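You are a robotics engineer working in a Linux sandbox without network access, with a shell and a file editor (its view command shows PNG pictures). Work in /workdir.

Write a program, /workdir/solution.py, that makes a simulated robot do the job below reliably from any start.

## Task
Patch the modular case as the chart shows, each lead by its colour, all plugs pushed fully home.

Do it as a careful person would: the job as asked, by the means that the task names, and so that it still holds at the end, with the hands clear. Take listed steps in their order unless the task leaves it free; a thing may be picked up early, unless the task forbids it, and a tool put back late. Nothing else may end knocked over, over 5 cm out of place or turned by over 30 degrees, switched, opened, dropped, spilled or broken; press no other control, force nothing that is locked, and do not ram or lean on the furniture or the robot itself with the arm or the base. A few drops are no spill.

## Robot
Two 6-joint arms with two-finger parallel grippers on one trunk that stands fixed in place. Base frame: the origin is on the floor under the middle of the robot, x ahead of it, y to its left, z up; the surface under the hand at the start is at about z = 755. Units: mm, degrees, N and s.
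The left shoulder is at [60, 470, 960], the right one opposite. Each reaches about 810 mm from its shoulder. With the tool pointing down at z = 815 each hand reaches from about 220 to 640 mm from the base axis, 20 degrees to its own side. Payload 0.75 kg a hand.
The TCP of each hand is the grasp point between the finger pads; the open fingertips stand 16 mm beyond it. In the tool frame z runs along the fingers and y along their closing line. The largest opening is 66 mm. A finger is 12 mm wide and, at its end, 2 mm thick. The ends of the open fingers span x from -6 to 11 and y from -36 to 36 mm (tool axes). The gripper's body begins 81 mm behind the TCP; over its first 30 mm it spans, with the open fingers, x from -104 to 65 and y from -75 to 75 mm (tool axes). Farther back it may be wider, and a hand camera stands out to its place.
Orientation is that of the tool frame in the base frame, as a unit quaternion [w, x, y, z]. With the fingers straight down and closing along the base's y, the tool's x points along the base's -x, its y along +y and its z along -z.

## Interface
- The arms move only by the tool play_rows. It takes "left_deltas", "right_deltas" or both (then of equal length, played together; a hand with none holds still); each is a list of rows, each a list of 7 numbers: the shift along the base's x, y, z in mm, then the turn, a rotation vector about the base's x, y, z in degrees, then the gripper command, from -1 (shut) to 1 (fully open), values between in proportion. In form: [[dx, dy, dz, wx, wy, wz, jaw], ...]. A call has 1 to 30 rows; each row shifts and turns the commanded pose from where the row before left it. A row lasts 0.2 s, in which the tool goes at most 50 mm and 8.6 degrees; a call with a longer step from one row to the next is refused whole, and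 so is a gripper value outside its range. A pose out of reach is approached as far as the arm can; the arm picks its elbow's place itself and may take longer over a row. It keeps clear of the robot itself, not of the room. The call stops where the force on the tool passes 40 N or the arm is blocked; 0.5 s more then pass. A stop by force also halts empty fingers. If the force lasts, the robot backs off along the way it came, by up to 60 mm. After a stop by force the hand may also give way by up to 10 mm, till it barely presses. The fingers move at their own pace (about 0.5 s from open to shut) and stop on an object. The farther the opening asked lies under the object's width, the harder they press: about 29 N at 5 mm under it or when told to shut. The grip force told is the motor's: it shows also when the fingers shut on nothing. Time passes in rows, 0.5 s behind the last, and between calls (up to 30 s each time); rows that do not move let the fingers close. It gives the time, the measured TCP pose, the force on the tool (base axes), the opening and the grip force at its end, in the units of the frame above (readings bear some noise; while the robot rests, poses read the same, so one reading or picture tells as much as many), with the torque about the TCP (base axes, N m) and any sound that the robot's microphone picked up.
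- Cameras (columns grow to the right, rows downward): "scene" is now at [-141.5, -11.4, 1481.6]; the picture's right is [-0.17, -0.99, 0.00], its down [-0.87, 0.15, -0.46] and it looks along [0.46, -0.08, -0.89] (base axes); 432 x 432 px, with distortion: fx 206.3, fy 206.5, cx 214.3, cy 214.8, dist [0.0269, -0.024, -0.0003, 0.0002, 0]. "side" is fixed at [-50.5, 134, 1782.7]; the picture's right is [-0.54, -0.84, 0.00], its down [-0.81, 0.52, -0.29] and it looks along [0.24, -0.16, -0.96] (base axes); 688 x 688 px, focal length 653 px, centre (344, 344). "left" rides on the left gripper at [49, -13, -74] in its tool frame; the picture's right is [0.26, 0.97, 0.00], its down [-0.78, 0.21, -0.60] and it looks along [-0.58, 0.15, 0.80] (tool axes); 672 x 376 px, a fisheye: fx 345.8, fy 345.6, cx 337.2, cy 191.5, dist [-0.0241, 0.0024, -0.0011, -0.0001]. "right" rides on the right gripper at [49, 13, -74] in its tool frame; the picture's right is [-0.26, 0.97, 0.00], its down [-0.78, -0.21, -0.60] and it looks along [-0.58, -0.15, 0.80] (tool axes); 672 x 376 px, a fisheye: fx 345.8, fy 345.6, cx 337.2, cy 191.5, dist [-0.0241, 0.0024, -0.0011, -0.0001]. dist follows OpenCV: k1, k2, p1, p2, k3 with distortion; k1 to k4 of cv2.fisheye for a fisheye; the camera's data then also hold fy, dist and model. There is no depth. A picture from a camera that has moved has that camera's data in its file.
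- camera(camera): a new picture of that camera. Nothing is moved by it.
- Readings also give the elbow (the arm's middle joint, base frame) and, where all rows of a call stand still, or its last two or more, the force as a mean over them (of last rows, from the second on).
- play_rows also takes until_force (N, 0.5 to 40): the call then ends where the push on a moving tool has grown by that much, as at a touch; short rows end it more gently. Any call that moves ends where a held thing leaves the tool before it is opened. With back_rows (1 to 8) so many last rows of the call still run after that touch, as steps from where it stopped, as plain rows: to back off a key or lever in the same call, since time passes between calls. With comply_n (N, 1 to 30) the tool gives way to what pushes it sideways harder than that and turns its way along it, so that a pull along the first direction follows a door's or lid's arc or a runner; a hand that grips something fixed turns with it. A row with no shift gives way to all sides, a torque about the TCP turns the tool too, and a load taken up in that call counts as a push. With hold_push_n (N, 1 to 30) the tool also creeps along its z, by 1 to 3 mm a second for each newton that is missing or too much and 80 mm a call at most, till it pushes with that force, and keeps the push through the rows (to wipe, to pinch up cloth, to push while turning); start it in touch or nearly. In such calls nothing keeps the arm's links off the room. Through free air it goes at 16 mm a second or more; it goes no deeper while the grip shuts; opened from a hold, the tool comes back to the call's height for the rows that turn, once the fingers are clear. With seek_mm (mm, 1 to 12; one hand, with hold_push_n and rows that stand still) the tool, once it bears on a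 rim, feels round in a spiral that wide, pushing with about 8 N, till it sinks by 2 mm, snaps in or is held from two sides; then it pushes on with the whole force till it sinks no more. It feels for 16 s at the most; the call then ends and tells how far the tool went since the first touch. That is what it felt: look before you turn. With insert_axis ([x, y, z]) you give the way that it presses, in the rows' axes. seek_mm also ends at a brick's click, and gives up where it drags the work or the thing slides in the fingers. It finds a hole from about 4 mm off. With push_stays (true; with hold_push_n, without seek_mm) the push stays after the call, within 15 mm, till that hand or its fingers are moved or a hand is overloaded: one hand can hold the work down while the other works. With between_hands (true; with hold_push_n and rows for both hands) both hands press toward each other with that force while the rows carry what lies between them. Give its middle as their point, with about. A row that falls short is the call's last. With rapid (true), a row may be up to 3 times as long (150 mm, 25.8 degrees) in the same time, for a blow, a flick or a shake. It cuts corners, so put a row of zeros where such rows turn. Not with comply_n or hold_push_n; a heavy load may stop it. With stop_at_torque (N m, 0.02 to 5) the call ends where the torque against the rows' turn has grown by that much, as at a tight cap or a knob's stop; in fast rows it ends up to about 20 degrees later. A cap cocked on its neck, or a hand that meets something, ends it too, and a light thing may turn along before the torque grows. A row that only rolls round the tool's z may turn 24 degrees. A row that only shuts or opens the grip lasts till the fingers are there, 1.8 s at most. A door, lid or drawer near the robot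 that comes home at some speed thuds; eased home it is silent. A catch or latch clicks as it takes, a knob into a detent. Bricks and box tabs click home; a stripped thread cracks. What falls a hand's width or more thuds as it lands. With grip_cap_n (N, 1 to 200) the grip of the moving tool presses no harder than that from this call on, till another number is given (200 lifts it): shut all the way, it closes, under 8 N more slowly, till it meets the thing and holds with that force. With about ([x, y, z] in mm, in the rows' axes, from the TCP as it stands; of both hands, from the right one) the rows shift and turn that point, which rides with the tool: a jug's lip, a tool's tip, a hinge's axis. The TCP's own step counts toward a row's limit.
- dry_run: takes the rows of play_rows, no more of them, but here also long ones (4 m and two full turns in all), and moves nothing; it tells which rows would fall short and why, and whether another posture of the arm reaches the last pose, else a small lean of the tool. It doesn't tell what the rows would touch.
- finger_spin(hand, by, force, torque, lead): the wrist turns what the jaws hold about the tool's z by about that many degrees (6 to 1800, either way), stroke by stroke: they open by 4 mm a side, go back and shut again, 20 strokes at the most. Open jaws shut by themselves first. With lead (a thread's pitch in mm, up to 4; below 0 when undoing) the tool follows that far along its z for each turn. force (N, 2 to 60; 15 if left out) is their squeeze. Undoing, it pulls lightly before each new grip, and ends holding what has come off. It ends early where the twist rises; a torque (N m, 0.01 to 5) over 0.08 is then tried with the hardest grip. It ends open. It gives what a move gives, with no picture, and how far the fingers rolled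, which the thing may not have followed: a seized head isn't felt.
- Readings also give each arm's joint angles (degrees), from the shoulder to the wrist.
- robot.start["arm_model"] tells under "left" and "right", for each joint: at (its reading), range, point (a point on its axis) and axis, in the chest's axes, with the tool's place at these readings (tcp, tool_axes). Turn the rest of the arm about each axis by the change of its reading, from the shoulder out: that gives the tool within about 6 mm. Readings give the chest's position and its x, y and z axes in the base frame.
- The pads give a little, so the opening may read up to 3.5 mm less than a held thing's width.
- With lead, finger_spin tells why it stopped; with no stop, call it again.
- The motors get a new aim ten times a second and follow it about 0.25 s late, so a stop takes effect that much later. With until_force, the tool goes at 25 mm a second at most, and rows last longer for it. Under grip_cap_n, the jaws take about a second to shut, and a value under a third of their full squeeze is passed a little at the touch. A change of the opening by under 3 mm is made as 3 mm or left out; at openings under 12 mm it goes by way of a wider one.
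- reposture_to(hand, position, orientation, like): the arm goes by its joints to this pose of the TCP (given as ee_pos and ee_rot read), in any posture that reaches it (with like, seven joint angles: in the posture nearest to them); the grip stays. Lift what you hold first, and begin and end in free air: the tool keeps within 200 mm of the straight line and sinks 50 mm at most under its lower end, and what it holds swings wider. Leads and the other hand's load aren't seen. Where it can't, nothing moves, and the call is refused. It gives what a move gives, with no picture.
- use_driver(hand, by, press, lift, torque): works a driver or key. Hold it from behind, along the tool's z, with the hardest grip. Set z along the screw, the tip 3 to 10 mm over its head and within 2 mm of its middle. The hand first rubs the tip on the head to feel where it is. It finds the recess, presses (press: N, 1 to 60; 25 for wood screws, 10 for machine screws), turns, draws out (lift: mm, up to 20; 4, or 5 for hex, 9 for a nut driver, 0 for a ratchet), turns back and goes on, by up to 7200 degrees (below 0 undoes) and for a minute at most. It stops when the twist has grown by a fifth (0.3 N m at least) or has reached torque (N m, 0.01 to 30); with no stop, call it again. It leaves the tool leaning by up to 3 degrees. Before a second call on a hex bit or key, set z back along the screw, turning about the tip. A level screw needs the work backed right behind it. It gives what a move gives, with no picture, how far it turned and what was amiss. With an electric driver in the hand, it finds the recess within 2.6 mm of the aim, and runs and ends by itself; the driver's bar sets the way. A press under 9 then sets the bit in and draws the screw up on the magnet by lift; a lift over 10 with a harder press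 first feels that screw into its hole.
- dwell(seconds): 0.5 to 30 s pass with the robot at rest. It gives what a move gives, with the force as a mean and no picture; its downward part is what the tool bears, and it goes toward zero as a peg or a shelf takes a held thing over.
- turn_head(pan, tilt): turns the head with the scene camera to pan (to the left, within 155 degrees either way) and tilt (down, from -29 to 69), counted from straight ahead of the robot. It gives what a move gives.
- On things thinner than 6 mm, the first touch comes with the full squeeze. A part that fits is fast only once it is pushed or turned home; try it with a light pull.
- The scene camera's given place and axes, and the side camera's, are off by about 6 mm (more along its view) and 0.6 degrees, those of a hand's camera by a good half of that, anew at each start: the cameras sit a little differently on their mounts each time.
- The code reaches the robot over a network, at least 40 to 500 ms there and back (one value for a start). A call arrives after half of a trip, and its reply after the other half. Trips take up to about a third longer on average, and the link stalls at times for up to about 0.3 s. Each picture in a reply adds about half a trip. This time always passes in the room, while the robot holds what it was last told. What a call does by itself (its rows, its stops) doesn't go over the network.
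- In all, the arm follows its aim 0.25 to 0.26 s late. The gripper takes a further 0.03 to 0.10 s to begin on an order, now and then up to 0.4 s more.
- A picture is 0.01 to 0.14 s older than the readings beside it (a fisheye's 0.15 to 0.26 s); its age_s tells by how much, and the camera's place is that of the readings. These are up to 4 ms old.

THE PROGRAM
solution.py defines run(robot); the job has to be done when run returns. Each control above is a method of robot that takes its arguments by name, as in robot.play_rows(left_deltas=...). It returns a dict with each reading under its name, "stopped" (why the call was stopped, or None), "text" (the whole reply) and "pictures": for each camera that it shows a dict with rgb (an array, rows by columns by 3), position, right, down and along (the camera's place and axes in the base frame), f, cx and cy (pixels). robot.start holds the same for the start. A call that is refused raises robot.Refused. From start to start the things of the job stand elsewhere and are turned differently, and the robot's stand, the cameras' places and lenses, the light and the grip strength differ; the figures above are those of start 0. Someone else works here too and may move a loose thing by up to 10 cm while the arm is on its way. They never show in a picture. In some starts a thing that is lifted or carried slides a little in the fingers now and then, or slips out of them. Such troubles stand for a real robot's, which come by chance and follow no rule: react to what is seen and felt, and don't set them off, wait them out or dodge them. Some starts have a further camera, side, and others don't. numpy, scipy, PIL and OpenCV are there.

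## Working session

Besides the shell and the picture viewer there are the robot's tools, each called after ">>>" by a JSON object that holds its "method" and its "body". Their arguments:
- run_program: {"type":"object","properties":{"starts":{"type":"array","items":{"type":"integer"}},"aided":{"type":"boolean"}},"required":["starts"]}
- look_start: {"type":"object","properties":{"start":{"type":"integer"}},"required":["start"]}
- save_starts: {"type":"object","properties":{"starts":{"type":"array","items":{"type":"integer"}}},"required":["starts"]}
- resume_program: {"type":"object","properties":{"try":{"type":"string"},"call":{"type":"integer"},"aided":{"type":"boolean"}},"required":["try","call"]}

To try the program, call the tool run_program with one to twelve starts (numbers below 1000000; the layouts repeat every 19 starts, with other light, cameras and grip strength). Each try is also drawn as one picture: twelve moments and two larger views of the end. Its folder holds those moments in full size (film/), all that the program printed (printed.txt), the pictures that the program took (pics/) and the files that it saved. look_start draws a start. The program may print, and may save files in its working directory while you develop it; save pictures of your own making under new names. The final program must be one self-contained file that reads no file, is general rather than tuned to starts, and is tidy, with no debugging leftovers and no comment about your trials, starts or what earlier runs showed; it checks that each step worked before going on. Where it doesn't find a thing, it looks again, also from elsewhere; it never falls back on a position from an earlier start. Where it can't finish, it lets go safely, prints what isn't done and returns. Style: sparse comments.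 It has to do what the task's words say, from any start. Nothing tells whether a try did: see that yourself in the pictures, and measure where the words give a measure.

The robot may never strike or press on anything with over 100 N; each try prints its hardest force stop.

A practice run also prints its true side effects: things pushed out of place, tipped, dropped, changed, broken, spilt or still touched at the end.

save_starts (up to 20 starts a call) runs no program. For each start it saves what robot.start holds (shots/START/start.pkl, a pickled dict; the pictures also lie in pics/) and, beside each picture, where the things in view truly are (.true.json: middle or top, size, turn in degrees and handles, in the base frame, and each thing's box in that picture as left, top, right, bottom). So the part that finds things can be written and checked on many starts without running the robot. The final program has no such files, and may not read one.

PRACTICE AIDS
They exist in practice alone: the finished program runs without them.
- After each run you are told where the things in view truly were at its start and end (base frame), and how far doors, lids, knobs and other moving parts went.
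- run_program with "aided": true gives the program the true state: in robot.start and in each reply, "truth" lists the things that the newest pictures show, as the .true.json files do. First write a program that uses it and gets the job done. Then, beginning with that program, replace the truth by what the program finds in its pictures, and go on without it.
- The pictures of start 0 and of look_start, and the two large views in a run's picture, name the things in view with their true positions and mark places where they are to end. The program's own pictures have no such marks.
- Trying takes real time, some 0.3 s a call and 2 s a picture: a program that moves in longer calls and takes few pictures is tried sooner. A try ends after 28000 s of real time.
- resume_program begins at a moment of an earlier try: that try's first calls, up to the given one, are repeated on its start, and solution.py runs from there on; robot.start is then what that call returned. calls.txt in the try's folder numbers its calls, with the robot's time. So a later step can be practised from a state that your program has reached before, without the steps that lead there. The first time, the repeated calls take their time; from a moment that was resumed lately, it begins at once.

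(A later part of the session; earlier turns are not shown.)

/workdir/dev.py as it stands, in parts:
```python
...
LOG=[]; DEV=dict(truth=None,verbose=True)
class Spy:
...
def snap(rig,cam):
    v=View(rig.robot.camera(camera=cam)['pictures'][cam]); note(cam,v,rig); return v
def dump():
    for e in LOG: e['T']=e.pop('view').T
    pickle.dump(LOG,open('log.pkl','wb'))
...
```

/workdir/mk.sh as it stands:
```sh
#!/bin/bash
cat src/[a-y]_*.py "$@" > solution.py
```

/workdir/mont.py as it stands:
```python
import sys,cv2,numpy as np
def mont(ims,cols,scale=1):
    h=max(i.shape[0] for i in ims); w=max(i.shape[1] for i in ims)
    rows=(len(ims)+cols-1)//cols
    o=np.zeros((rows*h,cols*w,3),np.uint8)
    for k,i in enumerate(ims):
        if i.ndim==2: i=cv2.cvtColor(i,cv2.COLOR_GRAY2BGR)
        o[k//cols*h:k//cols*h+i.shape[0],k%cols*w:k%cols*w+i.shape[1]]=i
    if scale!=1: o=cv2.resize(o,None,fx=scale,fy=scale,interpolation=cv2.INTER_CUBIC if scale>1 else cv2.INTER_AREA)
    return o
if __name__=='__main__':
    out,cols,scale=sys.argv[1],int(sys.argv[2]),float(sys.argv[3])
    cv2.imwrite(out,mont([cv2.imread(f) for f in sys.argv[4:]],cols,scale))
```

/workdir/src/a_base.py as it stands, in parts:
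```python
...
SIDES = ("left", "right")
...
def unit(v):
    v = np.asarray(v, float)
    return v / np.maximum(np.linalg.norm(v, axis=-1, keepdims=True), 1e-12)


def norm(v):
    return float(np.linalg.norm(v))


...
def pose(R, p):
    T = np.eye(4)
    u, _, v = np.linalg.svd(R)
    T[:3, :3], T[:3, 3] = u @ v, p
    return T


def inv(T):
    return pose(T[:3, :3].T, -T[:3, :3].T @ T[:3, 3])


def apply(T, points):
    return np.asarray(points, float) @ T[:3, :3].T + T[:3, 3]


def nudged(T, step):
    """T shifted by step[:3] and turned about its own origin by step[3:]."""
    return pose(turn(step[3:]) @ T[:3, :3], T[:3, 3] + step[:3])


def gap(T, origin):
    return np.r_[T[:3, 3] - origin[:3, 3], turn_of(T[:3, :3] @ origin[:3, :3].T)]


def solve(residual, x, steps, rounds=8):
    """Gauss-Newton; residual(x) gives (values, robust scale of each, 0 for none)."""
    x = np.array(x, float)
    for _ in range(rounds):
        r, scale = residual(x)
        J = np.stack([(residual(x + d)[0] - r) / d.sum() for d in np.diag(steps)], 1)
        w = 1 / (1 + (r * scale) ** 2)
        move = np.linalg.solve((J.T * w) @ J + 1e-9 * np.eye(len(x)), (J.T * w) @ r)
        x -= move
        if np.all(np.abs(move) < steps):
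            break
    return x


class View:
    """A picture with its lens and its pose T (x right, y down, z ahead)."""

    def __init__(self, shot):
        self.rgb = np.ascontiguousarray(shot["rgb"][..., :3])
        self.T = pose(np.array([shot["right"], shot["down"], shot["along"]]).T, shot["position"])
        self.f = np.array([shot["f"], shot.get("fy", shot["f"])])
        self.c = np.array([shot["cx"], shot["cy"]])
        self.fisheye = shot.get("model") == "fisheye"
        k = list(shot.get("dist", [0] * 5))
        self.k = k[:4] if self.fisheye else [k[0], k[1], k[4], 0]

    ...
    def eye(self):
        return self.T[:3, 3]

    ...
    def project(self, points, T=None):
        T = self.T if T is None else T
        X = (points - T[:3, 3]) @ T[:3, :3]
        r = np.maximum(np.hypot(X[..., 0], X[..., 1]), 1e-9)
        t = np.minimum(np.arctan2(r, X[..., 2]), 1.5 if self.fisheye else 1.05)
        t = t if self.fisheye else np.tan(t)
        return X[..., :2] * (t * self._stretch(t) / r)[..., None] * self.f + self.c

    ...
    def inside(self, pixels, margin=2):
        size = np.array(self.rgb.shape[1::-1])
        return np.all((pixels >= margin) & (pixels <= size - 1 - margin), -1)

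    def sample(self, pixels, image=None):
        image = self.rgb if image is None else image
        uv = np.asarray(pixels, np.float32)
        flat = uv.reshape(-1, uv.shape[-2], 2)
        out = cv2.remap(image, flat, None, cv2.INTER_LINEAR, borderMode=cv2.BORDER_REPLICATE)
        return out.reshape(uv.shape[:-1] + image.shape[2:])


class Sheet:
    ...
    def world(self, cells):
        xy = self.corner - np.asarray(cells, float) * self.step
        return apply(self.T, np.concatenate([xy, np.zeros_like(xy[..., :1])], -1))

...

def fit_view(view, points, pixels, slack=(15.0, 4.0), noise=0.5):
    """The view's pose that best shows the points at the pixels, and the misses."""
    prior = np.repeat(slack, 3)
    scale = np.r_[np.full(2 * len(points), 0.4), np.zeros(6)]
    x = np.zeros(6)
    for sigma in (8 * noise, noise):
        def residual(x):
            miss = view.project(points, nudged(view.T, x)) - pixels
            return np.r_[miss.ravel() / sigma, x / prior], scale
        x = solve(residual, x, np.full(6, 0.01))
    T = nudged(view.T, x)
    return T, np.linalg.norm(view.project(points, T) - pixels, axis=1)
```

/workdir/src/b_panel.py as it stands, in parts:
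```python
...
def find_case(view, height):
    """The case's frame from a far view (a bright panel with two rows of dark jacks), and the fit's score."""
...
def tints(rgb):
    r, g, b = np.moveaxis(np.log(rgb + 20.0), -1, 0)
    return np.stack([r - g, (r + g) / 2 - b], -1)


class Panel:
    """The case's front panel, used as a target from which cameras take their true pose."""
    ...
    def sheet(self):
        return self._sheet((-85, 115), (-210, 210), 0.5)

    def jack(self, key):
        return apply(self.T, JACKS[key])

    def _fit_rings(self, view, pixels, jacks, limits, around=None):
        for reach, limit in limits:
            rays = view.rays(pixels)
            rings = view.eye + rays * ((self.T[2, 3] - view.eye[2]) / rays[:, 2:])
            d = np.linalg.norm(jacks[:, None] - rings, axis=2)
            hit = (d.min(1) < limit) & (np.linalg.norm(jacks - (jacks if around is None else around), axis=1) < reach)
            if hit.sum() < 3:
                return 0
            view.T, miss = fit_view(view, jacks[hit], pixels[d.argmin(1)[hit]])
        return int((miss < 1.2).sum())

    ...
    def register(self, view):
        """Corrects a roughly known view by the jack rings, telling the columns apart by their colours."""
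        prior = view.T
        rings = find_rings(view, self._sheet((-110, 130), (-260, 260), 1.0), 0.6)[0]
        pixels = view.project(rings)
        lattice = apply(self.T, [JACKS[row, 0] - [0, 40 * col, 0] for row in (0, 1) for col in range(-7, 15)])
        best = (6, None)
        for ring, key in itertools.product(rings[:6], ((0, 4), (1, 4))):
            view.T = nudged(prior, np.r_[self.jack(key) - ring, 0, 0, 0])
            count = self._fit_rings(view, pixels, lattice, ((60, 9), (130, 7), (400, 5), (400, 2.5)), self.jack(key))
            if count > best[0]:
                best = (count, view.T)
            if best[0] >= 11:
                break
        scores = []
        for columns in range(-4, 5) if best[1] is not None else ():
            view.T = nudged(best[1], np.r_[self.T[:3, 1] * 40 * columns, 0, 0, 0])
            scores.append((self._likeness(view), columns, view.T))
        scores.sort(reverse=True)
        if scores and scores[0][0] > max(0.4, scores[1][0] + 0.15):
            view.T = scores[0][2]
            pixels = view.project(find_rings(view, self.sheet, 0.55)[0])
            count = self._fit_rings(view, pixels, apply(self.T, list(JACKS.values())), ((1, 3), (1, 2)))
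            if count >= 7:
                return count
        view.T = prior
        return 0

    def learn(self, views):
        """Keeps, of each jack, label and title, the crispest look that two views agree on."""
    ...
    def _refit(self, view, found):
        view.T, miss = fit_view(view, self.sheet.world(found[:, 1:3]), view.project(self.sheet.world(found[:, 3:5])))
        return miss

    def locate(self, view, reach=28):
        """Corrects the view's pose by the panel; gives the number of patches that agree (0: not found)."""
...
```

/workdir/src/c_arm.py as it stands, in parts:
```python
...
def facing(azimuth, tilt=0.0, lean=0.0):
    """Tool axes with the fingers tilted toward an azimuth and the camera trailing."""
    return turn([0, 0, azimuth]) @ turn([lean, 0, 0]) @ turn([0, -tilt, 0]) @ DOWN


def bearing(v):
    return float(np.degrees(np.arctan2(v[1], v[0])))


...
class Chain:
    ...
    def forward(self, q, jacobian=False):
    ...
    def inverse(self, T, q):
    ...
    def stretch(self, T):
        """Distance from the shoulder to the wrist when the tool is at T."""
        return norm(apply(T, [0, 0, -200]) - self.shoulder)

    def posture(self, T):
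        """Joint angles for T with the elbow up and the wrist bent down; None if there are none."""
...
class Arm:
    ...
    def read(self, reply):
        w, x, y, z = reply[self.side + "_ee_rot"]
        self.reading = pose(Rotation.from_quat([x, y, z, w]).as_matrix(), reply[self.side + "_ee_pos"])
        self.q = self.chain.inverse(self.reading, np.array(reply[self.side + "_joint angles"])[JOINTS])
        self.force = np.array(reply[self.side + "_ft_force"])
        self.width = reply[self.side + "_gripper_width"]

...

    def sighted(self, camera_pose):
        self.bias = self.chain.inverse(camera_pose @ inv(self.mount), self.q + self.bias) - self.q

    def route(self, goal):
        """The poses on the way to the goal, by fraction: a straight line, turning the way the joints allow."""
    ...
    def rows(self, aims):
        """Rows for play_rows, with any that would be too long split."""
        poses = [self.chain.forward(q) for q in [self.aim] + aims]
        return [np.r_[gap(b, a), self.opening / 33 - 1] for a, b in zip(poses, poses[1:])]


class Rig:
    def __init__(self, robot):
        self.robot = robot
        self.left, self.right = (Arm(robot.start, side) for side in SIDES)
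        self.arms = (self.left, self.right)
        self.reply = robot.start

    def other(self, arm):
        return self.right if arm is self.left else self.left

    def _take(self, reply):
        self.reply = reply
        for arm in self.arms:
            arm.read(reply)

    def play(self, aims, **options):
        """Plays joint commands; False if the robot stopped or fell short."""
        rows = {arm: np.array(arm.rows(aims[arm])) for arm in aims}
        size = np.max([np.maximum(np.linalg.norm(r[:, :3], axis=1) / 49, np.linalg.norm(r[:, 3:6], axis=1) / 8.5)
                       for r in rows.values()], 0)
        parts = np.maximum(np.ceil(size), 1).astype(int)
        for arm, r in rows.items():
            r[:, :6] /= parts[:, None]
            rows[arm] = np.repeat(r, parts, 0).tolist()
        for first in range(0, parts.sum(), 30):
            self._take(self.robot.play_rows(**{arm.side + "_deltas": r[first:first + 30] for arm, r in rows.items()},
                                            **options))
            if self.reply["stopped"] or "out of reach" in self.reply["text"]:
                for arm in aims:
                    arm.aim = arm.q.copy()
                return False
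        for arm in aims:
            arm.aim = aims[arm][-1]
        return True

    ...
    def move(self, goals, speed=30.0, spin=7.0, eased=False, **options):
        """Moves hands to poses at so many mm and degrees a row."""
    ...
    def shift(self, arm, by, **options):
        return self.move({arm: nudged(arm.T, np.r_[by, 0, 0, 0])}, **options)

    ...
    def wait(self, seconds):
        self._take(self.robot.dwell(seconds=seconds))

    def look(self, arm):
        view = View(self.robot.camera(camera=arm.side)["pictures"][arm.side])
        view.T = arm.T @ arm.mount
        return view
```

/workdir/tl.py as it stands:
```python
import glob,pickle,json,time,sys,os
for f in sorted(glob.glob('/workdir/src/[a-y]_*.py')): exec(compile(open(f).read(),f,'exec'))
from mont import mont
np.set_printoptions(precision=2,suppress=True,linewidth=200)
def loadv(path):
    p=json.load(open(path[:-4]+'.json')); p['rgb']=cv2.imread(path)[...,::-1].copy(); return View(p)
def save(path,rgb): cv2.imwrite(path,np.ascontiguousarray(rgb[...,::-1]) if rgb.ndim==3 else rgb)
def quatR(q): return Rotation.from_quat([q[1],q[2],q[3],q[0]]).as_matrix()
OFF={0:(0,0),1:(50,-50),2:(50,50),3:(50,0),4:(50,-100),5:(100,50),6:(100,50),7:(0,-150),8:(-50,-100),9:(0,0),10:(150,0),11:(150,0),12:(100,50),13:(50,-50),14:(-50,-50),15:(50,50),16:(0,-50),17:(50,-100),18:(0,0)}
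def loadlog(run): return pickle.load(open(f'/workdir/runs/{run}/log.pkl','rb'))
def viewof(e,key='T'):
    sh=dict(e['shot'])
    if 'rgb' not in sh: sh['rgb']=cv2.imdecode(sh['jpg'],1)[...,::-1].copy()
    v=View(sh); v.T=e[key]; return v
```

View /workdir/v/a.png

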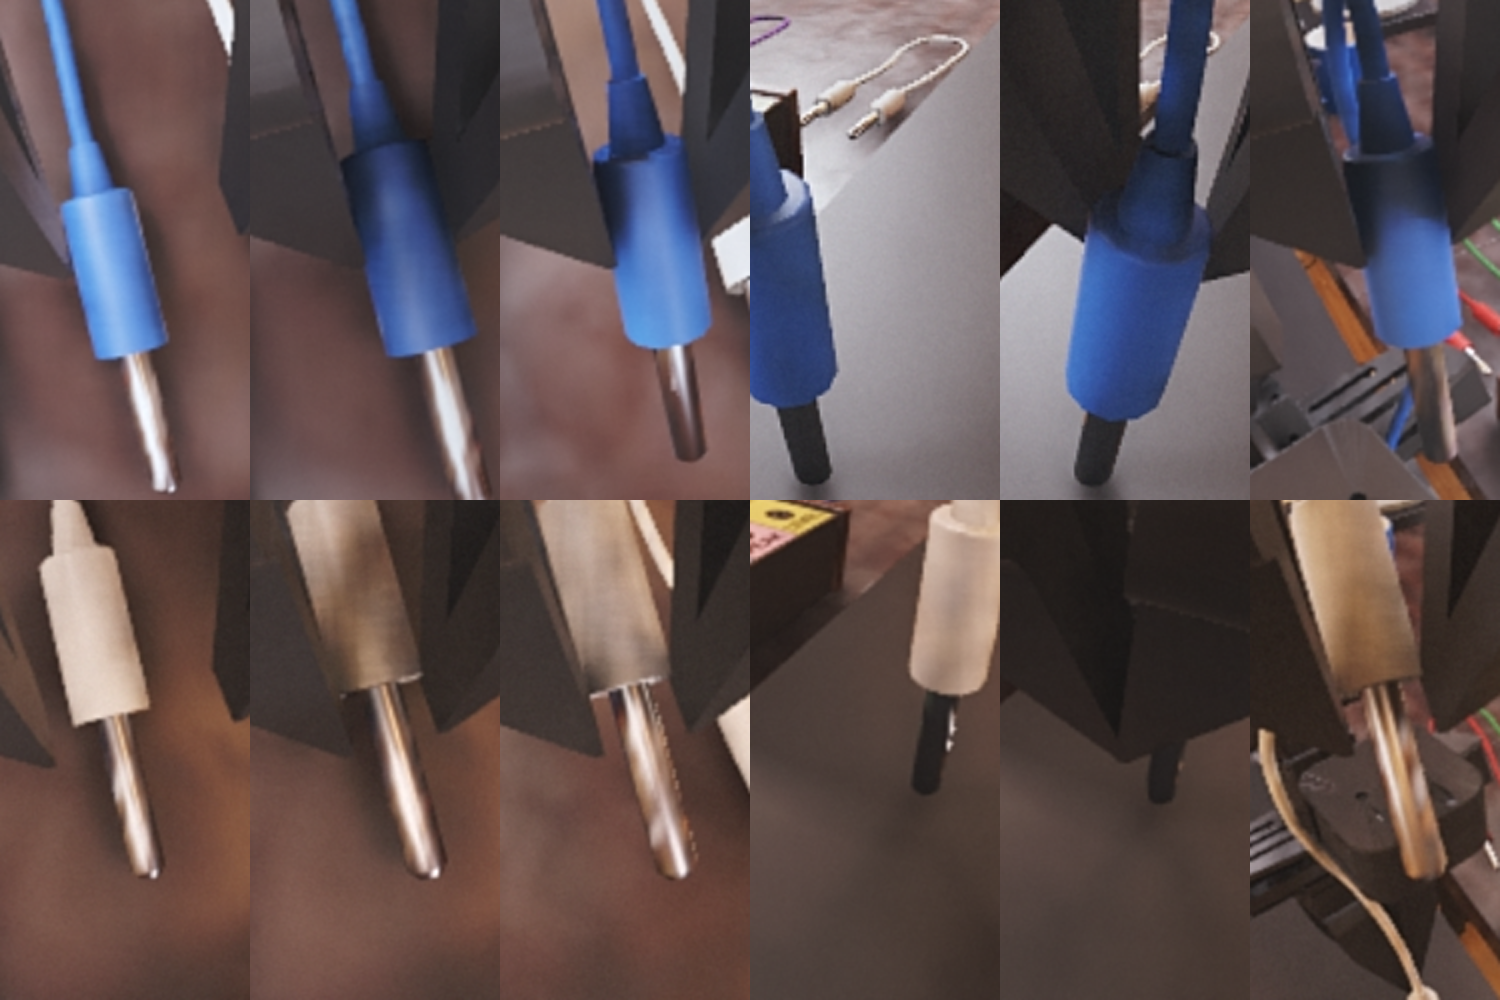

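```bash
cd /workdir; python - <<'E'
s=open('src/a_base.py').read()
a=s.index('def solve'); b=s.index('class View')
s=s[:a]+'''def slopes(function, x, step=0.01):
    value = function(x)
    return value, np.stack([(function(x + d) - value) / step for d in np.eye(len(x)) * step], 1)


'''+s[b:]
a=s.index('def fit_view')
s=s[:a]+'''def fit_view(view, points, pixels):
    """Sets the view's pose and its covariance so that the points fall on the pixels; gives the misses."""
    x, prior = np.zeros(6), np.diag(np.repeat(view.slack, 3) ** -2.0)
    for noise in (6.0, 4.0, 2.0, 1.0, 0.6, 0.6):
        miss, J = slopes(lambda x: (view.project(points, nudged(view.expected, x)) - pixels).ravel(), x)
        weighted = J.T / (noise ** 2 + 0.2 * miss ** 2)
        view.spread = np.linalg.inv(weighted @ J + prior)
        x -= view.spread @ (weighted @ miss + prior @ x)
    view.T = nudged(view.expected, x)
    return np.linalg.norm(view.project(points) - pixels, axis=1)
'''
s=s.replace('''        self.f = np.array([shot["f"]''','''        self.expected, self.slack, self.spread = self.T, (15.0, 4.0), None
        self.f = np.array([shot["f"]''')
open('src/a_base.py','w').write(s)

s=open('src/b_panel.py').read()
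s=s.replace("view.T, miss = fit_view(view, jacks[hit], pixels[d.argmin(1)[hit]])","miss = fit_view(view, jacks[hit], pixels[d.argmin(1)[hit]])")
s=s.replace('''        view.T, miss = fit_view(view, self.sheet.world(found[:, 1:3]), view.project(self.sheet.world(found[:, 3:5])))
        return miss
''','''        return fit_view(view, self.sheet.world(found[:, 1:3]), view.project(self.sheet.world(found[:, 3:5])))
''')
s=s.replace("            view.T = nudged(prior, np.r_[self.jack(key) - ring, 0, 0, 0])","            view.T = view.expected = shifted(prior, self.jack(key) - ring)")
s=s.replace("view.T = nudged(best[1], np.r_[self.T[:3, 1] * 40 * columns, 0, 0, 0])","view.T = shifted(best[1], self.T[:3, 1] * 40 * columns)")
s=s.replace("            view.T = scores[0][2]\n","            view.T = view.expected = scores[0][2]\n")
s=s.replace('''                return count
        view.T = prior
''','''                return count
        view.T = view.expected = prior
''')
open('src/b_panel.py','w').write(s)
s=open('src/a_base.py').read()
s=s.replace('''def gap(T, origin):''','''def shifted(T, by):
    return pose(T[:3, :3], T[:3, 3] + by)


def gap(T, origin):''')
open('src/a_base.py','w').write(s)

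s=open('src/c_arm.py').read()
s=s.replace('''    def sighted(self, camera_pose):
        self.bias = self.chain.inverse(camera_pose @ inv(self.mount), self.q + self.bias) - self.q

''','')
s=s.replace('''        """Rows for play_rows, with any that would be too long split."""
''','')
s=s.replace('''        self.reply = robot.start

''','''        self.reply = robot.start
        self.resting = False

''')
s=s.replace('''        for first in range(0, parts.sum(), 30):''','''        self.resting = False
        for first in range(0, parts.sum(), 30):''')
s=s.replace('''        self._take(self.robot.dwell(seconds=seconds))

    def look(self, arm):
        view = View(self.robot.camera(camera=arm.side)["pictures"][arm.side])
        view.T = arm.T @ arm.mount
        return view
''','''        self._take(self.robot.dwell(seconds=seconds))
        self.resting = True

    def picture(self, camera):
        if not self.resting:
            self.wait(0.5)
        return View(self.robot.camera(camera=camera)["pictures"][camera])

    def look(self, arm):
        view = self.picture(arm.side)
        view.T = view.expected = arm.T @ arm.mount
        view.arm, view.q, view.width = arm, arm.q, arm.width
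        return view


class Calibration:
    """A Kalman filter for the case's frame, the arms' joint offsets and their cameras' mounts."""

    CASE = [10, 10, 3, 0.05, 0.05, 1.5]
    ARM = [1, 0.7, 0.8, 2.5, 1.7, 3, 2.5, 2.5, 2.5, 0.3, 0.3, 0.3]
    NOISE = np.diag(np.repeat([0.4, 0.1], 3) ** 2)

    def __init__(self, panel, arms):
        self.panel, self.arms = panel, arms
        self.case, self.mounts = panel.T, [arm.mount for arm in arms]
        self.x = np.zeros(30)
        self.P = np.diag(np.r_[self.CASE, self.ARM, self.ARM] ** 2)

    def _camera(self, view, x):
        i = self.arms.index(view.arm)
        own = x[6 + 12 * i:18 + 12 * i]
        return view.arm.chain.forward(view.q + own[:6]) @ nudged(self.mounts[i], own[6:])

    def predict(self, view):
        view.T = view.expected = self._camera(view, self.x)

    def add(self, view):
        """Takes in a view that the panel has corrected; False if it contradicts the earlier ones."""
        seen, x = inv(self.panel.T) @ view.T, self.x
        for _ in range(3):
            miss, H = slopes(lambda x: gap(self._camera(view, x), nudged(self.case, x[:6]) @ seen), x)
            surprise = H @ (x - self.x) - miss
            weight = np.linalg.inv(H @ self.P @ H.T + view.spread + self.NOISE)
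            gain = self.P @ H.T @ weight
            x = self.x + gain @ surprise
        if surprise @ weight @ surprise > 60:
            return False
        self.x, self.P = x, self.P - gain @ H @ self.P
        self.panel.T = nudged(self.case, x[:6])
        for arm, mount, own in zip(self.arms, self.mounts, x[6:].reshape(2, 12)):
            arm.bias, arm.mount = own[:6], nudged(mount, own[6:])
        return True
''')
s=s.replace("return self.move({arm: nudged(arm.T, np.r_[by, 0, 0, 0])}, **options)","return self.move({arm: shifted(arm.T, by)}, **options)")
open('src/c_arm.py','w').write(s)
E
cat > e10.py <<'E'
def run(robot):
    r=Rig(Spy(robot)); t0=time.time(); DEV['verbose']=False
    try: main(r)
    finally: dump(); print('wall',time.time()-t0)
def main(r):
    park=lambda a: pose(facing(-a.sign*40,10),[230,a.sign*330,1050])
    r.move({a:park(a) for a in r.arms}); r.wait(.5); v=snap(r,'scene')
    sc,T=find_case(v,805); P=Panel(T,v); K=Calibration(P,r.arms); kept=[]
    for a in r.arms[::-1]:
        s=a.sign; r.move({r.other(a):park(r.other(a))}); ns=[]
        for az,tilt,y,h in [(0,-5,0,160),(0,-20,80,130),(0,15,60,130),(-45,10,20,110),(-45,-10,60,130),(-70,28,30,100),(-80,0,0,110),(-80,-20,60,120),(45,-25,80,110),(90,-25,90,110)]:
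            O=facing(s*az,tilt); look=O@unit([-.42,0,.9])
            for dy in range(0,200,20):
                cam=P.T[:3,3]+[5,s*(y+dy),0]-look*(h+60)/-look[2]; T=pose(O,cam-O@[49,0,-74]); T[2,3]=max(T[2,3],880)
                q=a.chain.posture(T)
                if q is not None and q[4]>15 and a.chain.stretch(T)<580: break
            else: print('skip',az,tilt); continue
            r.move({a:T}); v=r.look(a); n=P.register(v); ok=n and K.add(v)
            if not ok and P.patches:
                K.predict(v); n=-P.locate(v,8); ok=n and K.add(v)
            K.predict(v); ns.append((n,ok))
            if ok and n>0:
                kept.append(v)
                if len(kept)>=4:
                    for u in kept: K.predict(u); P.register(u)
                    P.learn(kept[:8])
        print(a.side,ns)
        C=P.T[:3,3]
        for y,z,x in ((290,910,45),(250,860,0),(270,850,110)):
            T=pose(facing(s*90,-25),[C[0]+x,C[1]+s*y,z]); print(a.chain.posture(T))
            r.move({a:T}); r.look(a)
    for e in LOG[1:]: K.predict(e['view'])
    LOG[0].update(case=P.T,x=K.x,P=K.P,patches=P.patches)
    print(P.T[:3,3],K.x[6:18],K.x[18:])
E
./mk.sh dev.py e10.py; python -c "import solution"
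```

```text
(no output)
```

>>> {"method": "run_program", "body": {"starts": [0,7,10,12,14,18], "aided": true}}

```text
start 0: the program ran to its end; ended at 97 s after 83 calls; force stops 0; side effects: none; picture: runs/011_start0/film.png
truly, at the start (base frame, mm): red modular lead middle [273.0, 301.0, 758.0]; red modular plug middle [271.0, 194.0, 762.0], turned 57.0 degrees; red modular plug middle [307.0, 199.0, 762.0], turned -180.0 degrees; white modular lead middle [267.0, -413.0, 758.0]; white modular plug middle [254.0, -306.0, 762.0], turned 143.0 degrees; white modular plug middle [290.0, -308.0, 762.0], turned 36.0 degrees; green modular lead middle [360.0, 297.0, 758.0]; green modular plug middle [342.0, 190.0, 762.0], turned 11.0 degrees; green modular plug middle [378.0, 190.0, 762.0], turned 167.0 degrees; blue modular lead middle [336.0, -408.0, 758.0]; blue modular plug middle [328.0, -301.0, 762.0], turned 159.0 degrees; blue modular plug middle [364.0, -304.0, 762.0], turned 50.0 degrees; orange modular lead middle [434.0, 315.0, 758.0]; orange modular plug middle [416.0, 209.0, 762.0], turned 12.0 degrees; orange modular plug middle [452.0, 208.0, 762.0], turned 173.0 degrees; purple modular lead middle [434.0, -417.0, 758.0]
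truly, at the end (base frame, mm): red modular lead middle [273.0, 301.0, 758.0]; red modular plug middle [271.0, 194.0, 762.0], turned 57.0 degrees; red modular plug middle [307.0, 199.0, 762.0], turned -180.0 degrees; white modular lead middle [267.0, -413.0, 758.0]; white modular plug middle [254.0, -306.0, 762.0], turned 143.0 degrees; white modular plug middle [290.0, -308.0, 762.0], turned 36.0 degrees; green modular lead middle [360.0, 297.0, 758.0]; green modular plug middle [342.0, 190.0, 762.0], turned 11.0 degrees; green modular plug middle [378.0, 190.0, 762.0], turned 167.0 degrees; blue modular lead middle [336.0, -408.0, 758.0]; blue modular plug middle [328.0, -301.0, 762.0], turned 159.0 degrees; blue modular plug middle [364.0, -304.0, 762.0], turned 50.0 degrees; orange modular lead middle [434.0, 315.0, 758.0]; orange modular plug middle [416.0, 209.0, 762.0], turned 12.0 degrees; orange modular plug middle [452.0, 208.0, 762.0], turned 173.0 degrees; purple modular lead middle [434.0, -417.0, 758.0]
right [(11, True), (14, True), (12, True), (0, 0), (0, 0), (14, True), (-30, True), (12, True), (-21, True), (-20, True)]
[  9.2  -2.1 126.8  30.6  55.2  81.4]
[ 19.4  -0.5 137.5  37.8  40.6  80.8]
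[ 10.6  16.  116.   33.8  48.3  77.7]
left [(-39, True), (13, True), (-25, True), (7, True), (9, True), (-43, True), (11, True), (12, True), (-19, True), (-20, True)]
[ 26.3   3.8 119.4  30.1  49.2  97.9]
[ 36.6   7.4 126.8  35.6  35.7  99.2]
[ 24.8  21.1 107.6  32.8  45.2  92.5]
[311.1 -51.2 808. ] [-0.3 -0.3 -0.4  1.3 -0.3  5.4 -2.8  6.8  1.8  0.   0.3 -0.1] [-0.6  0.2 -0.2  0.8 -0.1  0.8  0.7  3.6 -4.6 -0.1  0.1 -0. ]
wall 121.15226912498474

start 7: the program ran to its end; ended at 109 s after 77 calls; force stops 0; side effects: none; picture: runs/011_start7/film.png
truly, at the start (base frame, mm): red modular lead middle [274.0, 157.0, 758.0]; red modular plug middle [261.0, 50.0, 762.0], turned 148.0 degrees; red modular plug middle [297.0, 52.0, 762.0], turned 174.0 degrees; white modular lead middle [277.0, -555.0, 758.0]; white modular plug middle [272.0, -448.0, 762.0], turned 149.0 degrees; white modular plug middle [308.0, -452.0, 762.0], turned 20.0 degrees; green modular lead middle [360.0, 156.0, 758.0]; green modular plug middle [340.0, 50.0, 762.0], turned 11.0 degrees; green modular plug middle [376.0, 49.0, 762.0], turned 166.0 degrees; blue modular lead middle [360.0, -546.0, 758.0]; blue modular plug middle [342.0, -440.0, 762.0], turned 165.0 degrees; blue modular plug middle [378.0, -440.0, 762.0], turned 18.0 degrees; orange modular lead middle [434.0, 165.0, 758.0]; orange modular plug middle [416.0, 59.0, 762.0], turned 12.0 degrees; orange modular plug middle [452.0, 58.0, 762.0], turned 173.0 degrees; purple modular lead middle [434.0, -567.0, 758.0]
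truly, at the end (base frame, mm): red modular lead middle [274.0, 157.0, 758.0]; red modular plug middle [261.0, 50.0, 762.0], turned 148.0 degrees; red modular plug middle [297.0, 52.0, 762.0], turned 174.0 degrees; white modular lead middle [277.0, -555.0, 758.0]; white modular plug middle [272.0, -448.0, 762.0], turned 149.0 degrees; white modular plug middle [308.0, -452.0, 762.0], turned 20.0 degrees; green modular lead middle [360.0, 156.0, 758.0]; green modular plug middle [340.0, 50.0, 762.0], turned 11.0 degrees; green modular plug middle [376.0, 49.0, 762.0], turned 166.0 degrees; blue modular lead middle [360.0, -546.0, 758.0]; blue modular plug middle [342.0, -440.0, 762.0], turned 165.0 degrees; blue modular plug middle [378.0, -440.0, 762.0], turned 18.0 degrees; orange modular lead middle [434.0, 165.0, 758.0]; orange modular plug middle [416.0, 59.0, 762.0], turned 12.0 degrees; orange modular plug middle [452.0, 58.0, 762.0], turned 173.0 degrees; purple modular lead middle [434.0, -567.0, 758.0]
right [(12, True), (13, True), (13, True), (11, True), (9, True), (13, True), (11, True), (12, True), (-20, True), (-20, True)]
[-22.2   1.1 122.9  25.   68.   55.8]
[-17.7  -1.  138.2  29.6  54.8  52.4]
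[-15.5  17.  114.5  28.4  59.   57.4]
skip 0 -5
skip -80 -20
left [(-18, True), (-24, True), (-21, True), (-10, True), (-44, True), (-51, True), (-9, True), (-20, True)]
[ 46.8  18.9  97.5  23.3  47.2 123.3]
[ 54.9  24.1 100.1  23.7  37.3 128.2]
[ 42.8  34.5  84.   25.2  46.8 117.7]
[ 304.4 -212.2  805.5] [ 0.4  0.1 -0.2 -0.5 -0.5  0.4 -1.6  3.4  1.2 -0.4  0.2 -0. ] [ 1.   0.2  0.  -3.  -0.1 -3.1  0.6 -3.4  0.1 -0.  -0.3  0. ]
wall 126.17972183227539

start 10: the program ran to its end; ended at 102 s after 83 calls; force stops 0; side effects: none; picture: runs/011_start10/film.png
truly, at the start (base frame, mm): red modular lead middle [452.0, 293.0, 758.0]; red modular plug middle [412.0, 193.0, 762.0], turned 32.0 degrees; red modular plug middle [447.0, 185.0, 762.0], turned 160.0 degrees; white modular lead middle [434.0, -397.0, 758.0]; white modular plug middle [410.0, -292.0, 762.0], turned 127.0 degrees; white modular plug middle [446.0, -291.0, 762.0], turned 8.0 degrees; green modular lead middle [508.0, 315.0, 758.0]; green modular plug middle [488.0, 209.0, 762.0], turned 11.0 degrees; green modular plug middle [524.0, 208.0, 762.0], turned 165.0 degrees; blue modular lead middle [505.0, -437.0, 758.0]; blue modular plug middle [487.0, -335.0, 762.0], turned 7.0 degrees; blue modular plug middle [524.0, -327.0, 762.0], turned 161.0 degrees; orange modular lead middle [584.0, 315.0, 758.0]; orange modular plug middle [566.0, 209.0, 762.0], turned 12.0 degrees; orange modular plug middle [602.0, 208.0, 762.0], turned 173.0 degrees; purple modular lead middle [584.0, -417.0, 758.0]
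truly, at the end (base frame, mm): red modular lead middle [452.0, 293.0, 758.0]; red modular plug middle [412.0, 193.0, 762.0], turned 32.0 degrees; red modular plug middle [447.0, 185.0, 762.0], turned 160.0 degrees; white modular lead middle [434.0, -397.0, 758.0]; white modular plug middle [410.0, -292.0, 762.0], turned 127.0 degrees; white modular plug middle [446.0, -291.0, 762.0], turned 8.0 degrees; green modular lead middle [508.0, 315.0, 758.0]; green modular plug middle [488.0, 209.0, 762.0], turned 11.0 degrees; green modular plug middle [524.0, 208.0, 762.0], turned 165.0 degrees; blue modular lead middle [505.0, -437.0, 758.0]; blue modular plug middle [487.0, -335.0, 762.0], turned 7.0 degrees; blue modular plug middle [524.0, -327.0, 762.0], turned 161.0 degrees; orange modular lead middle [584.0, 315.0, 758.0]; orange modular plug middle [566.0, 209.0, 762.0], turned 12.0 degrees; orange modular plug middle [602.0, 208.0, 762.0], turned 173.0 degrees; purple modular lead middle [584.0, -417.0, 758.0]
right [(13, True), (14, True), (14, True), (11, True), (9, True), (15, True), (11, True), (13, True), (-21, True), (-20, True)]
[ 4.4 21.3 93.8 27.6 65.6 82.6]
[ 10.6  19.8 107.4  31.6  52.5  81.1]
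[ 6.1 38.  77.4 27.8 64.6 83.9]
left [(11, True), (-20, True), (-37, True), (8, True), (-13, True), (13, True), (16, True), (-19, True), (-10, True), (-20, True)]
[19.6 25.  87.7 27.  61.3 97.7]
[26.6 25.2 98.3 30.1 48.9 98. ]
[19.3 42.5 69.1 26.8 62.4 97.9]
[446.  -58.1 806. ] [ 0.4  0.1  0.4 -1.8 -0.4 -1.5  2.1 -1.6 -2.1 -0.1  0.   0. ] [ 0.9  0.2 -0.2 -1.  -1.2 -0.5  0.6  0.9 -0.2  0.1 -0.1 -0. ]
wall 118.34717345237732

start 12: the program ran to its end; ended at 131 s after 83 calls; force stops 0; side effects: none; picture: runs/011_start12/film.png
truly, at the start (base frame, mm): red modular lead middle [361.0, 382.0, 758.0]; red modular plug middle [347.0, 276.0, 762.0], turned 55.0 degrees; red modular plug middle [383.0, 277.0, 762.0], turned 173.0 degrees; white modular lead middle [362.0, -367.0, 758.0]; white modular plug middle [350.0, -260.0, 762.0], turned 152.0 degrees; white modular plug middle [386.0, -262.0, 762.0], turned 23.0 degrees; green modular lead middle [479.0, 378.0, 758.0]; green modular plug middle [446.0, 275.0, 762.0], turned 10.0 degrees; green modular plug middle [482.0, 270.0, 762.0], turned 152.0 degrees; blue modular lead middle [466.0, -348.0, 758.0]; blue modular plug middle [437.0, -245.0, 762.0], turned 169.0 degrees; blue modular plug middle [473.0, -241.0, 762.0], turned 28.0 degrees; orange modular lead middle [534.0, 365.0, 758.0]; orange modular plug middle [516.0, 259.0, 762.0], turned 13.0 degrees; orange modular plug middle [552.0, 258.0, 762.0], turned 172.0 degrees; purple modular lead middle [534.0, -367.0, 758.0]
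truly, at the end (base frame, mm): red modular lead middle [361.0, 382.0, 758.0]; red modular plug middle [347.0, 276.0, 762.0], turned 55.0 degrees; red modular plug middle [383.0, 277.0, 762.0], turned 173.0 degrees; white modular lead middle [362.0, -367.0, 758.0]; white modular plug middle [350.0, -260.0, 762.0], turned 152.0 degrees; white modular plug middle [386.0, -262.0, 762.0], turned 23.0 degrees; green modular lead middle [479.0, 378.0, 758.0]; green modular plug middle [446.0, 275.0, 762.0], turned 10.0 degrees; green modular plug middle [482.0, 270.0, 762.0], turned 152.0 degrees; blue modular lead middle [466.0, -348.0, 758.0]; blue modular plug middle [437.0, -245.0, 762.0], turned 169.0 degrees; blue modular plug middle [473.0, -241.0, 762.0], turned 28.0 degrees; orange modular lead middle [534.0, 365.0, 758.0]; orange modular plug middle [516.0, 259.0, 762.0], turned 13.0 degrees; orange modular plug middle [552.0, 258.0, 762.0], turned 172.0 degrees; purple modular lead middle [534.0, -367.0, 758.0]
right [(13, True), (12, True), (13, True), (0, 0), (9, True), (14, True), (12, True), (11, True), (-20, True), (-20, True)]
[ 14.4  15.7 102.5  28.7  58.6  89.8]
[ 22.1  16.2 113.2  33.2  45.7  89.5]
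[14.8 32.5 87.6 29.3 56.8 89.1]
left [(13, True), (14, True), (-35, True), (9, True), (8, True), (15, True), (11, True), (12, True), (-21, True), (-20, True)]
[ 12.3  13.5 105.8  29.   58.5  87.3]
[ 20.1  13.9 116.8  33.9  45.5  86.7]
[13.  30.2 91.6 29.8 56.  86.5]
[395.7  12.7 805.7] [ 0.6  0.2 -0.1 -2.3  1.3 -1.4  1.1  0.9  1.4 -0.4 -0.3 -0. ] [ 1.7  0.2  0.5 -3.2 -1.8 -4.4 -0.5  2.9  0.5  0.1  0.1 -0.1]
wall 135.1726896762848

start 14: the program ran to its end; ended at 96 s after 83 calls; force stops 0; side effects: none; picture: runs/011_start14/film.png
truly, at the start (base frame, mm): red modular lead middle [225.0, 274.0, 758.0]; red modular plug middle [211.0, 168.0, 762.0], turned 55.0 degrees; red modular plug middle [247.0, 169.0, 762.0], turned 173.0 degrees; white modular lead middle [227.0, -450.0, 758.0]; white modular plug middle [201.0, -346.0, 762.0], turned 161.0 degrees; white modular plug middle [236.0, -343.0, 762.0], turned 32.0 degrees; green modular lead middle [322.0, 244.0, 758.0]; green modular plug middle [285.0, 143.0, 762.0], turned 3.0 degrees; green modular plug middle [320.0, 136.0, 762.0], turned 155.0 degrees; blue modular lead middle [307.0, -448.0, 758.0]; blue modular plug middle [281.0, -344.0, 762.0], turned 167.0 degrees; blue modular plug middle [317.0, -341.0, 762.0], turned 27.0 degrees; orange modular lead middle [384.0, 265.0, 758.0]; orange modular plug middle [366.0, 159.0, 762.0], turned 13.0 degrees; orange modular plug middle [402.0, 158.0, 762.0], turned 172.0 degrees; purple modular lead middle [384.0, -467.0, 758.0]
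truly, at the end (base frame, mm): red modular lead middle [225.0, 274.0, 758.0]; red modular plug middle [211.0, 168.0, 762.0], turned 55.0 degrees; red modular plug middle [247.0, 169.0, 762.0], turned 173.0 degrees; white modular lead middle [227.0, -450.0, 758.0]; white modular plug middle [201.0, -346.0, 762.0], turned 161.0 degrees; white modular plug middle [236.0, -343.0, 762.0], turned 32.0 degrees; green modular lead middle [322.0, 244.0, 758.0]; green modular plug middle [285.0, 143.0, 762.0], turned 3.0 degrees; green modular plug middle [320.0, 136.0, 762.0], turned 155.0 degrees; blue modular lead middle [307.0, -448.0, 758.0]; blue modular plug middle [281.0, -344.0, 762.0], turned 167.0 degrees; blue modular plug middle [317.0, -341.0, 762.0], turned 27.0 degrees; orange modular lead middle [384.0, 265.0, 758.0]; orange modular plug middle [366.0, 159.0, 762.0], turned 13.0 degrees; orange modular plug middle [402.0, 158.0, 762.0], turned 172.0 degrees; purple modular lead middle [384.0, -467.0, 758.0]
right [(0, 0), (13, True), (14, True), (0, 0), (0, 0), (0, 0), (11, True), (12, True), (-18, True), (-18, True)]
[ -1.  -11.1 136.7  29.7  58.6  72.3]
[ 10.1 -10.5 149.   37.4  43.3  72. ]
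[  2.9   8.4 127.9  34.7  47.9  68.3]
left [(-40, True), (13, True), (-22, True), (8, True), (8, True), (-39, True), (-36, True), (12, True), (7, True), (-20, True)]
[ 38.5   0.8 123.2  28.8  43.5 109.5]
[ 49.6   6.6 127.9  33.1  30.2 112.9]
[ 34.7  18.  112.8  33.3  39.3 100.4]
[259.5 -98.8 806.9] [ 0.   0.   0.  -1.1  0.3 -1.9 -1.4  0.7  0.9 -0.  -0.   0. ] [ 0.2  0.1 -0.4  0.6 -0.8 -2.6  0.   2.9  2.   0.   0.1 -0.1]
wall 120.22376227378845

start 18: the program ran to its end; ended at 104 s after 83 calls; force stops 0; side effects: none; picture: runs/011_start18/film.png
truly, at the start (base frame, mm): red modular lead middle [297.0, 302.0, 758.0]; red modular plug middle [257.0, 202.0, 762.0], turned 131.0 degrees; red modular plug middle [292.0, 194.0, 762.0], turned 159.0 degrees; white modular lead middle [250.0, -403.0, 758.0]; white modular plug middle [251.0, -295.0, 762.0], turned 146.0 degrees; white modular plug middle [286.0, -302.0, 762.0], turned 17.0 degrees; green modular lead middle [360.0, 297.0, 758.0]; green modular plug middle [342.0, 190.0, 762.0], turned 11.0 degrees; green modular plug middle [378.0, 190.0, 762.0], turned 167.0 degrees; blue modular lead middle [347.0, -389.0, 758.0]; blue modular plug middle [334.0, -282.0, 762.0], turned 160.0 degrees; blue modular plug middle [370.0, -283.0, 762.0], turned 20.0 degrees; orange modular lead middle [434.0, 315.0, 758.0]; orange modular plug middle [416.0, 209.0, 762.0], turned 12.0 degrees; orange modular plug middle [452.0, 208.0, 762.0], turned 173.0 degrees; purple modular lead middle [434.0, -417.0, 758.0]
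truly, at the end (base frame, mm): red modular lead middle [297.0, 302.0, 758.0]; red modular plug middle [257.0, 202.0, 762.0], turned 131.0 degrees; red modular plug middle [292.0, 194.0, 762.0], turned 159.0 degrees; white modular lead middle [250.0, -403.0, 758.0]; white modular plug middle [251.0, -295.0, 762.0], turned 146.0 degrees; white modular plug middle [286.0, -302.0, 762.0], turned 17.0 degrees; green modular lead middle [360.0, 297.0, 758.0]; green modular plug middle [342.0, 190.0, 762.0], turned 11.0 degrees; green modular plug middle [378.0, 190.0, 762.0], turned 167.0 degrees; blue modular lead middle [347.0, -389.0, 758.0]; blue modular plug middle [334.0, -282.0, 762.0], turned 160.0 degrees; blue modular plug middle [370.0, -283.0, 762.0], turned 20.0 degrees; orange modular lead middle [434.0, 315.0, 758.0]; orange modular plug middle [416.0, 209.0, 762.0], turned 12.0 degrees; orange modular plug middle [452.0, 208.0, 762.0], turned 173.0 degrees; purple modular lead middle [434.0, -417.0, 758.0]
right [(11, True), (14, True), (13, True), (0, 0), (0, 0), (14, True), (11, True), (12, True), (-21, True), (-20, True)]
[ 10.9  -3.6 128.6  30.9  54.2  82.7]
[ 21.8  -1.6 138.9  38.3  39.4  82.4]
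[ 12.1  14.8 118.   34.4  47.1  78.3]
left [(-41, True), (14, True), (-34, True), (8, True), (8, True), (15, True), (11, True), (13, True), (7, True), (-20, True)]
[ 26.    1.1 122.9  30.5  48.7  97. ]
[ 36.8   4.9 130.2  36.5  34.8  98.3]
[ 24.4  18.7 111.6  33.7  44.   91. ]
[297.4 -42.4 807.7] [-1.4 -0.3  0.   3.5  1.   3.   0.3  1.9 -2.8  0.  -0.1 -0.1] [-0.2  0.1  0.1 -0.   0.5 -1.6  0.4  1.5  1.3 -0.2 -0.2 -0. ]
wall 127.30008721351624
```

```bash
cd /workdir; cat > t9.py <<'E'
from tl import *
FINGER=np.array([[-4.5,0,16],[4.5,0,16],[-4.5,2,16],[4.5,2,16],[-27,0,-54],[27,0,-54],[-27,24,-54],[27,24,-54],[36,4,-56],[36,30,-56]],float)
ims=[]
for run,idx in (('011_start14',[11,24]),('009_start0',[4,5,7,23])):
    L=loadlog(run)
    for i in idx:
        e=L[i]; v=viewof(e); A=e['arms'][e['cam']]; m=A['mount']
        if run[2]=='9':
            L2=loadlog('011_start0'); m=[k for k in L2 if k['cam']==e['cam']][-1]['arms'][e['cam']]['mount']
        im=(255*(v.rgb[...,::-1]/255.)**.6).astype(np.uint8).copy()
        for sy in (1,-1):
            P=(FINGER+[0,A['width']/2,0])*[1,sy,1]
            for a,b in ((0,1),(0,4),(1,5),(2,6),(3,7),(4,5),(5,8),(8,9),(7,9),(6,7),(4,6)):
                uv=v.project(np.linspace(P[a],P[b],12),m); cv2.polylines(im,[np.int32(uv*16)],False,(0,255,0),1,cv2.LINE_AA,4)
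        ims.append(cv2.rotate(im,cv2.ROTATE_180))
cv2.imwrite('v/a.png',mont(ims,2,1))
E
python t9.py
```

```text
(no output)
```

View /workdir/v/a.png

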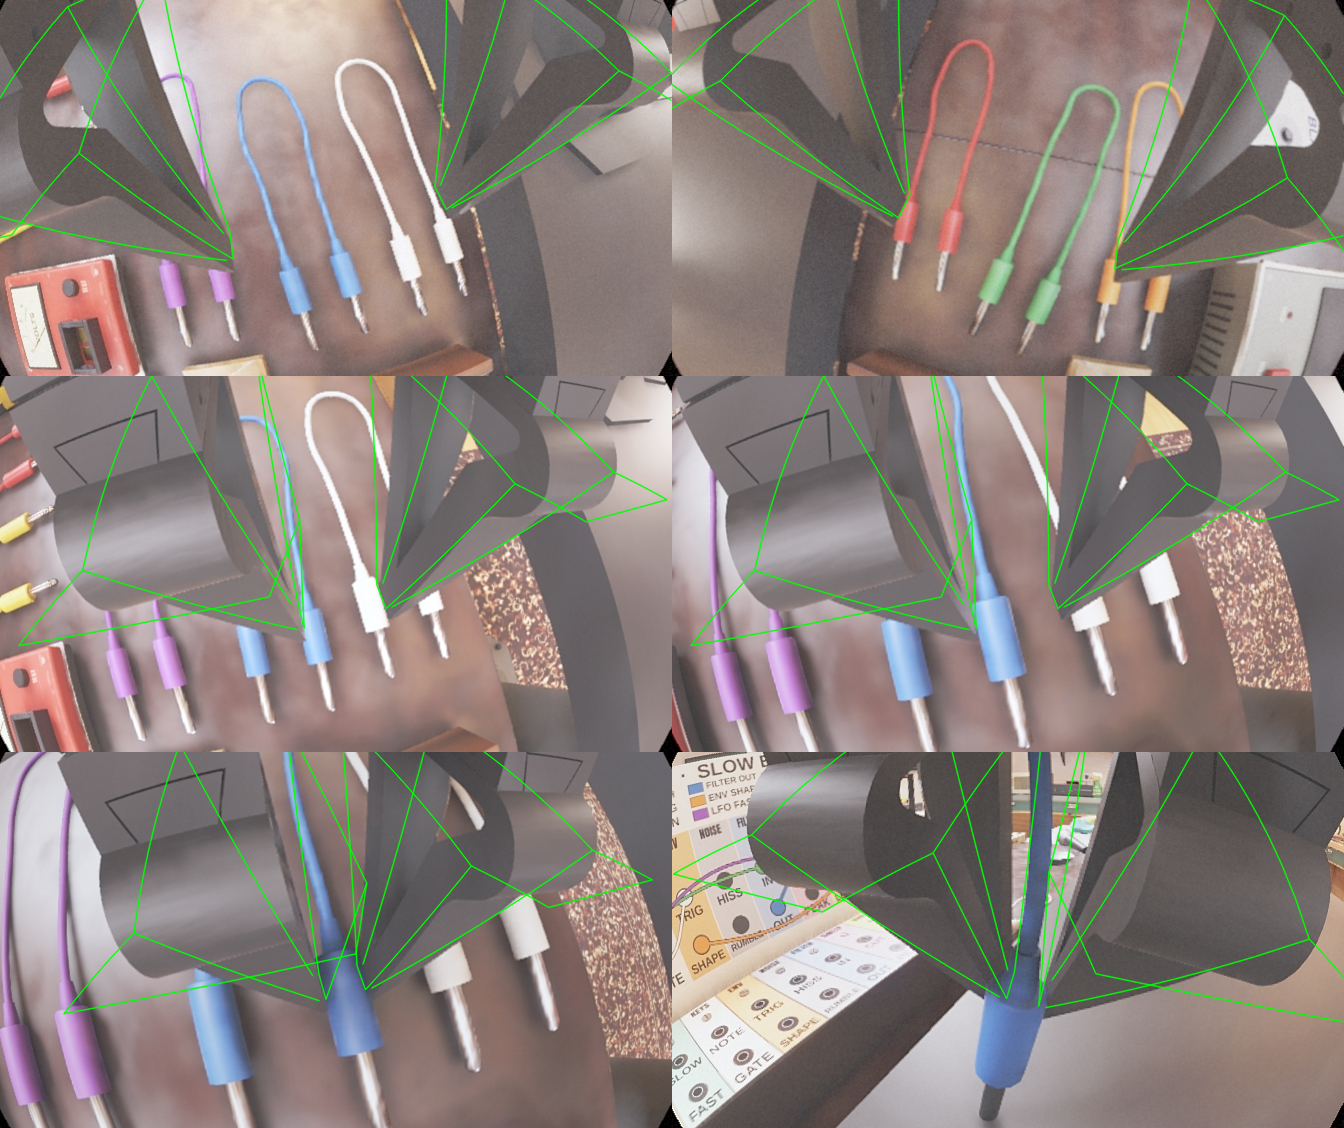

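```bash
cd /workdir; cat > t9.py <<'E'
from tl import *
res={}
for s in (0,7,10,12,14,18):
    L=loadlog(f'011_start{s}'); C=L[0]['case']
    for side in SIDES:
        E=[e for e in L if e['cam']==side]; V=[viewof(e) for e in E]
        pts=apply(C,np.array([[x,y,0] for x in (0,42,-40) for y in np.arange(-140,141,40)]))
        T=[]
        for v in V[:-3]:
            uv=v.project(pts); c=v.sample(uv[None])[0].astype(float); ok=v.inside(uv)&(c.max(1)<245)&(c.min(1)>90); t=tints(c); t[~ok]=np.nan; T.append(t)
        T=np.nanmedian(np.array(T).reshape(-1,8,2),0); wb=np.nanmean(T,0)
        line=f'{s}{side[0]} wb {wb} keys {T[2]-wb} '
        v=V[-3]
        truth=sum([e['truth'] for e in E[-3:]],[])
        for name in (('red','green','orange') if side=='left' else ('white','blue','purple')):
            P=[np.array(t['centre']) for t in truth if t['name']==name+' modular plug'] or [np.array([416,-310,762.])+[*OFF[s],0]]
            c=np.median([v.sample(v.project(p+[[0,np.sign(p[1]-C[1,3])*k,0] for k in (6,10,14)])[None])[0].mean(0) for p in P for v in V[-3:]],0)
            t=tints(c)-wb; line+=f'| {name} {c.astype(int)} {norm(t):.2f}@{bearing(t):.0f} '
        c=np.median(V[-3].rgb[150:300,280:400].reshape(-1,3),0); t=tints(c)-wb; line+=f'| desk {c.astype(int)} {norm(t):.2f}@{bearing(t):.0f}'
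        print(line)
E
python t9.py 2>/dev/null
```

```text
0l wb [0.   0.04] keys [-0.02 -0.09] | red [209  84  77] 0.89@28 | green [ 93 150  81] 0.50@146 | orange [190 107  54] 0.90@56 | desk [114  82  75] 0.32@32
0r wb [0.   0.03] keys [-0.03 -0.1 ] | white [234 237 244] 0.06@-103 | blue [117 168 227] 0.56@-125 | purple [141  92 148] 0.43@-35 | desk [130 102 101] 0.22@22
7l wb [0.05 0.06] keys [-0.01 -0.07] | red [230 105  98] 0.73@28 | green [119 180 106] 0.46@152 | orange [139  99  64] 0.49@60 | desk [109  73  66] 0.33@32
7r wb [0.07 0.14] keys [-0.05 -0.18] | white [254 248 247] 0.14@-109 | blue [117 160 222] 0.66@-120 | purple [199 116 208] 0.58@-46 | desk [134  94  84] 0.25@23
10l wb [0.03 0.1 ] keys [-0.03 -0.12] | red [198  74  61] 0.94@30 | green [ 94 142  79] 0.44@150 | orange [151 108  59] 0.59@64 | desk [119  80  64] 0.39@39
10r wb [0.05 0.16] keys [-0.05 -0.19] | white [195 190 181] 0.10@-106 | blue [ 76 103 144] 0.64@-118 | purple [117  59 110] 0.63@-37 | desk [99 72 59] 0.24@31
12l wb [0.11 0.25] keys [-0.06 -0.22] | red [168  48  41] 0.98@22 | green [106 146  92] 0.39@178 | orange [221 163  93] 0.41@67 | desk [116  76  61] 0.26@22
12r wb [0.13 0.25] keys [-0.07 -0.23] | white [234 204 171] 0.03@-88 | blue [ 85 108 151] 0.72@-117 | purple [76 63 57] 0.11@-80 | desk [104  71  61] 0.18@6
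14l wb [0.03 0.07] keys [-0.02 -0.09] | red [206  99  96] 0.67@24 | green [ 98 155  90] 0.46@155 | orange [209 151  76] 0.70@68 | desk [112  81  72] 0.29@33
14r wb [0.03 0.07] keys [-0.04 -0.14] | white [238 234 232] 0.06@-100 | blue [ 94 127 183] 0.59@-118 | purple [141  84 135] 0.49@-32 | desk [139 109 103] 0.20@24
18l wb [0.11 0.22] keys [-0.05 -0.2 ] | red [191  71  60] 0.80@24 | green [122 155 103] 0.32@176 | orange [222 166 102] 0.37@64 | desk [103  64  54] 0.29@19
18r wb [0.1  0.21] keys [-0.06 -0.21] | white [221 203 190] 0.12@-103 | blue [ 91 119 169] 0.71@-118 | purple [148  98 135] 0.40@-51 | desk [115  80  69] 0.21@16
```

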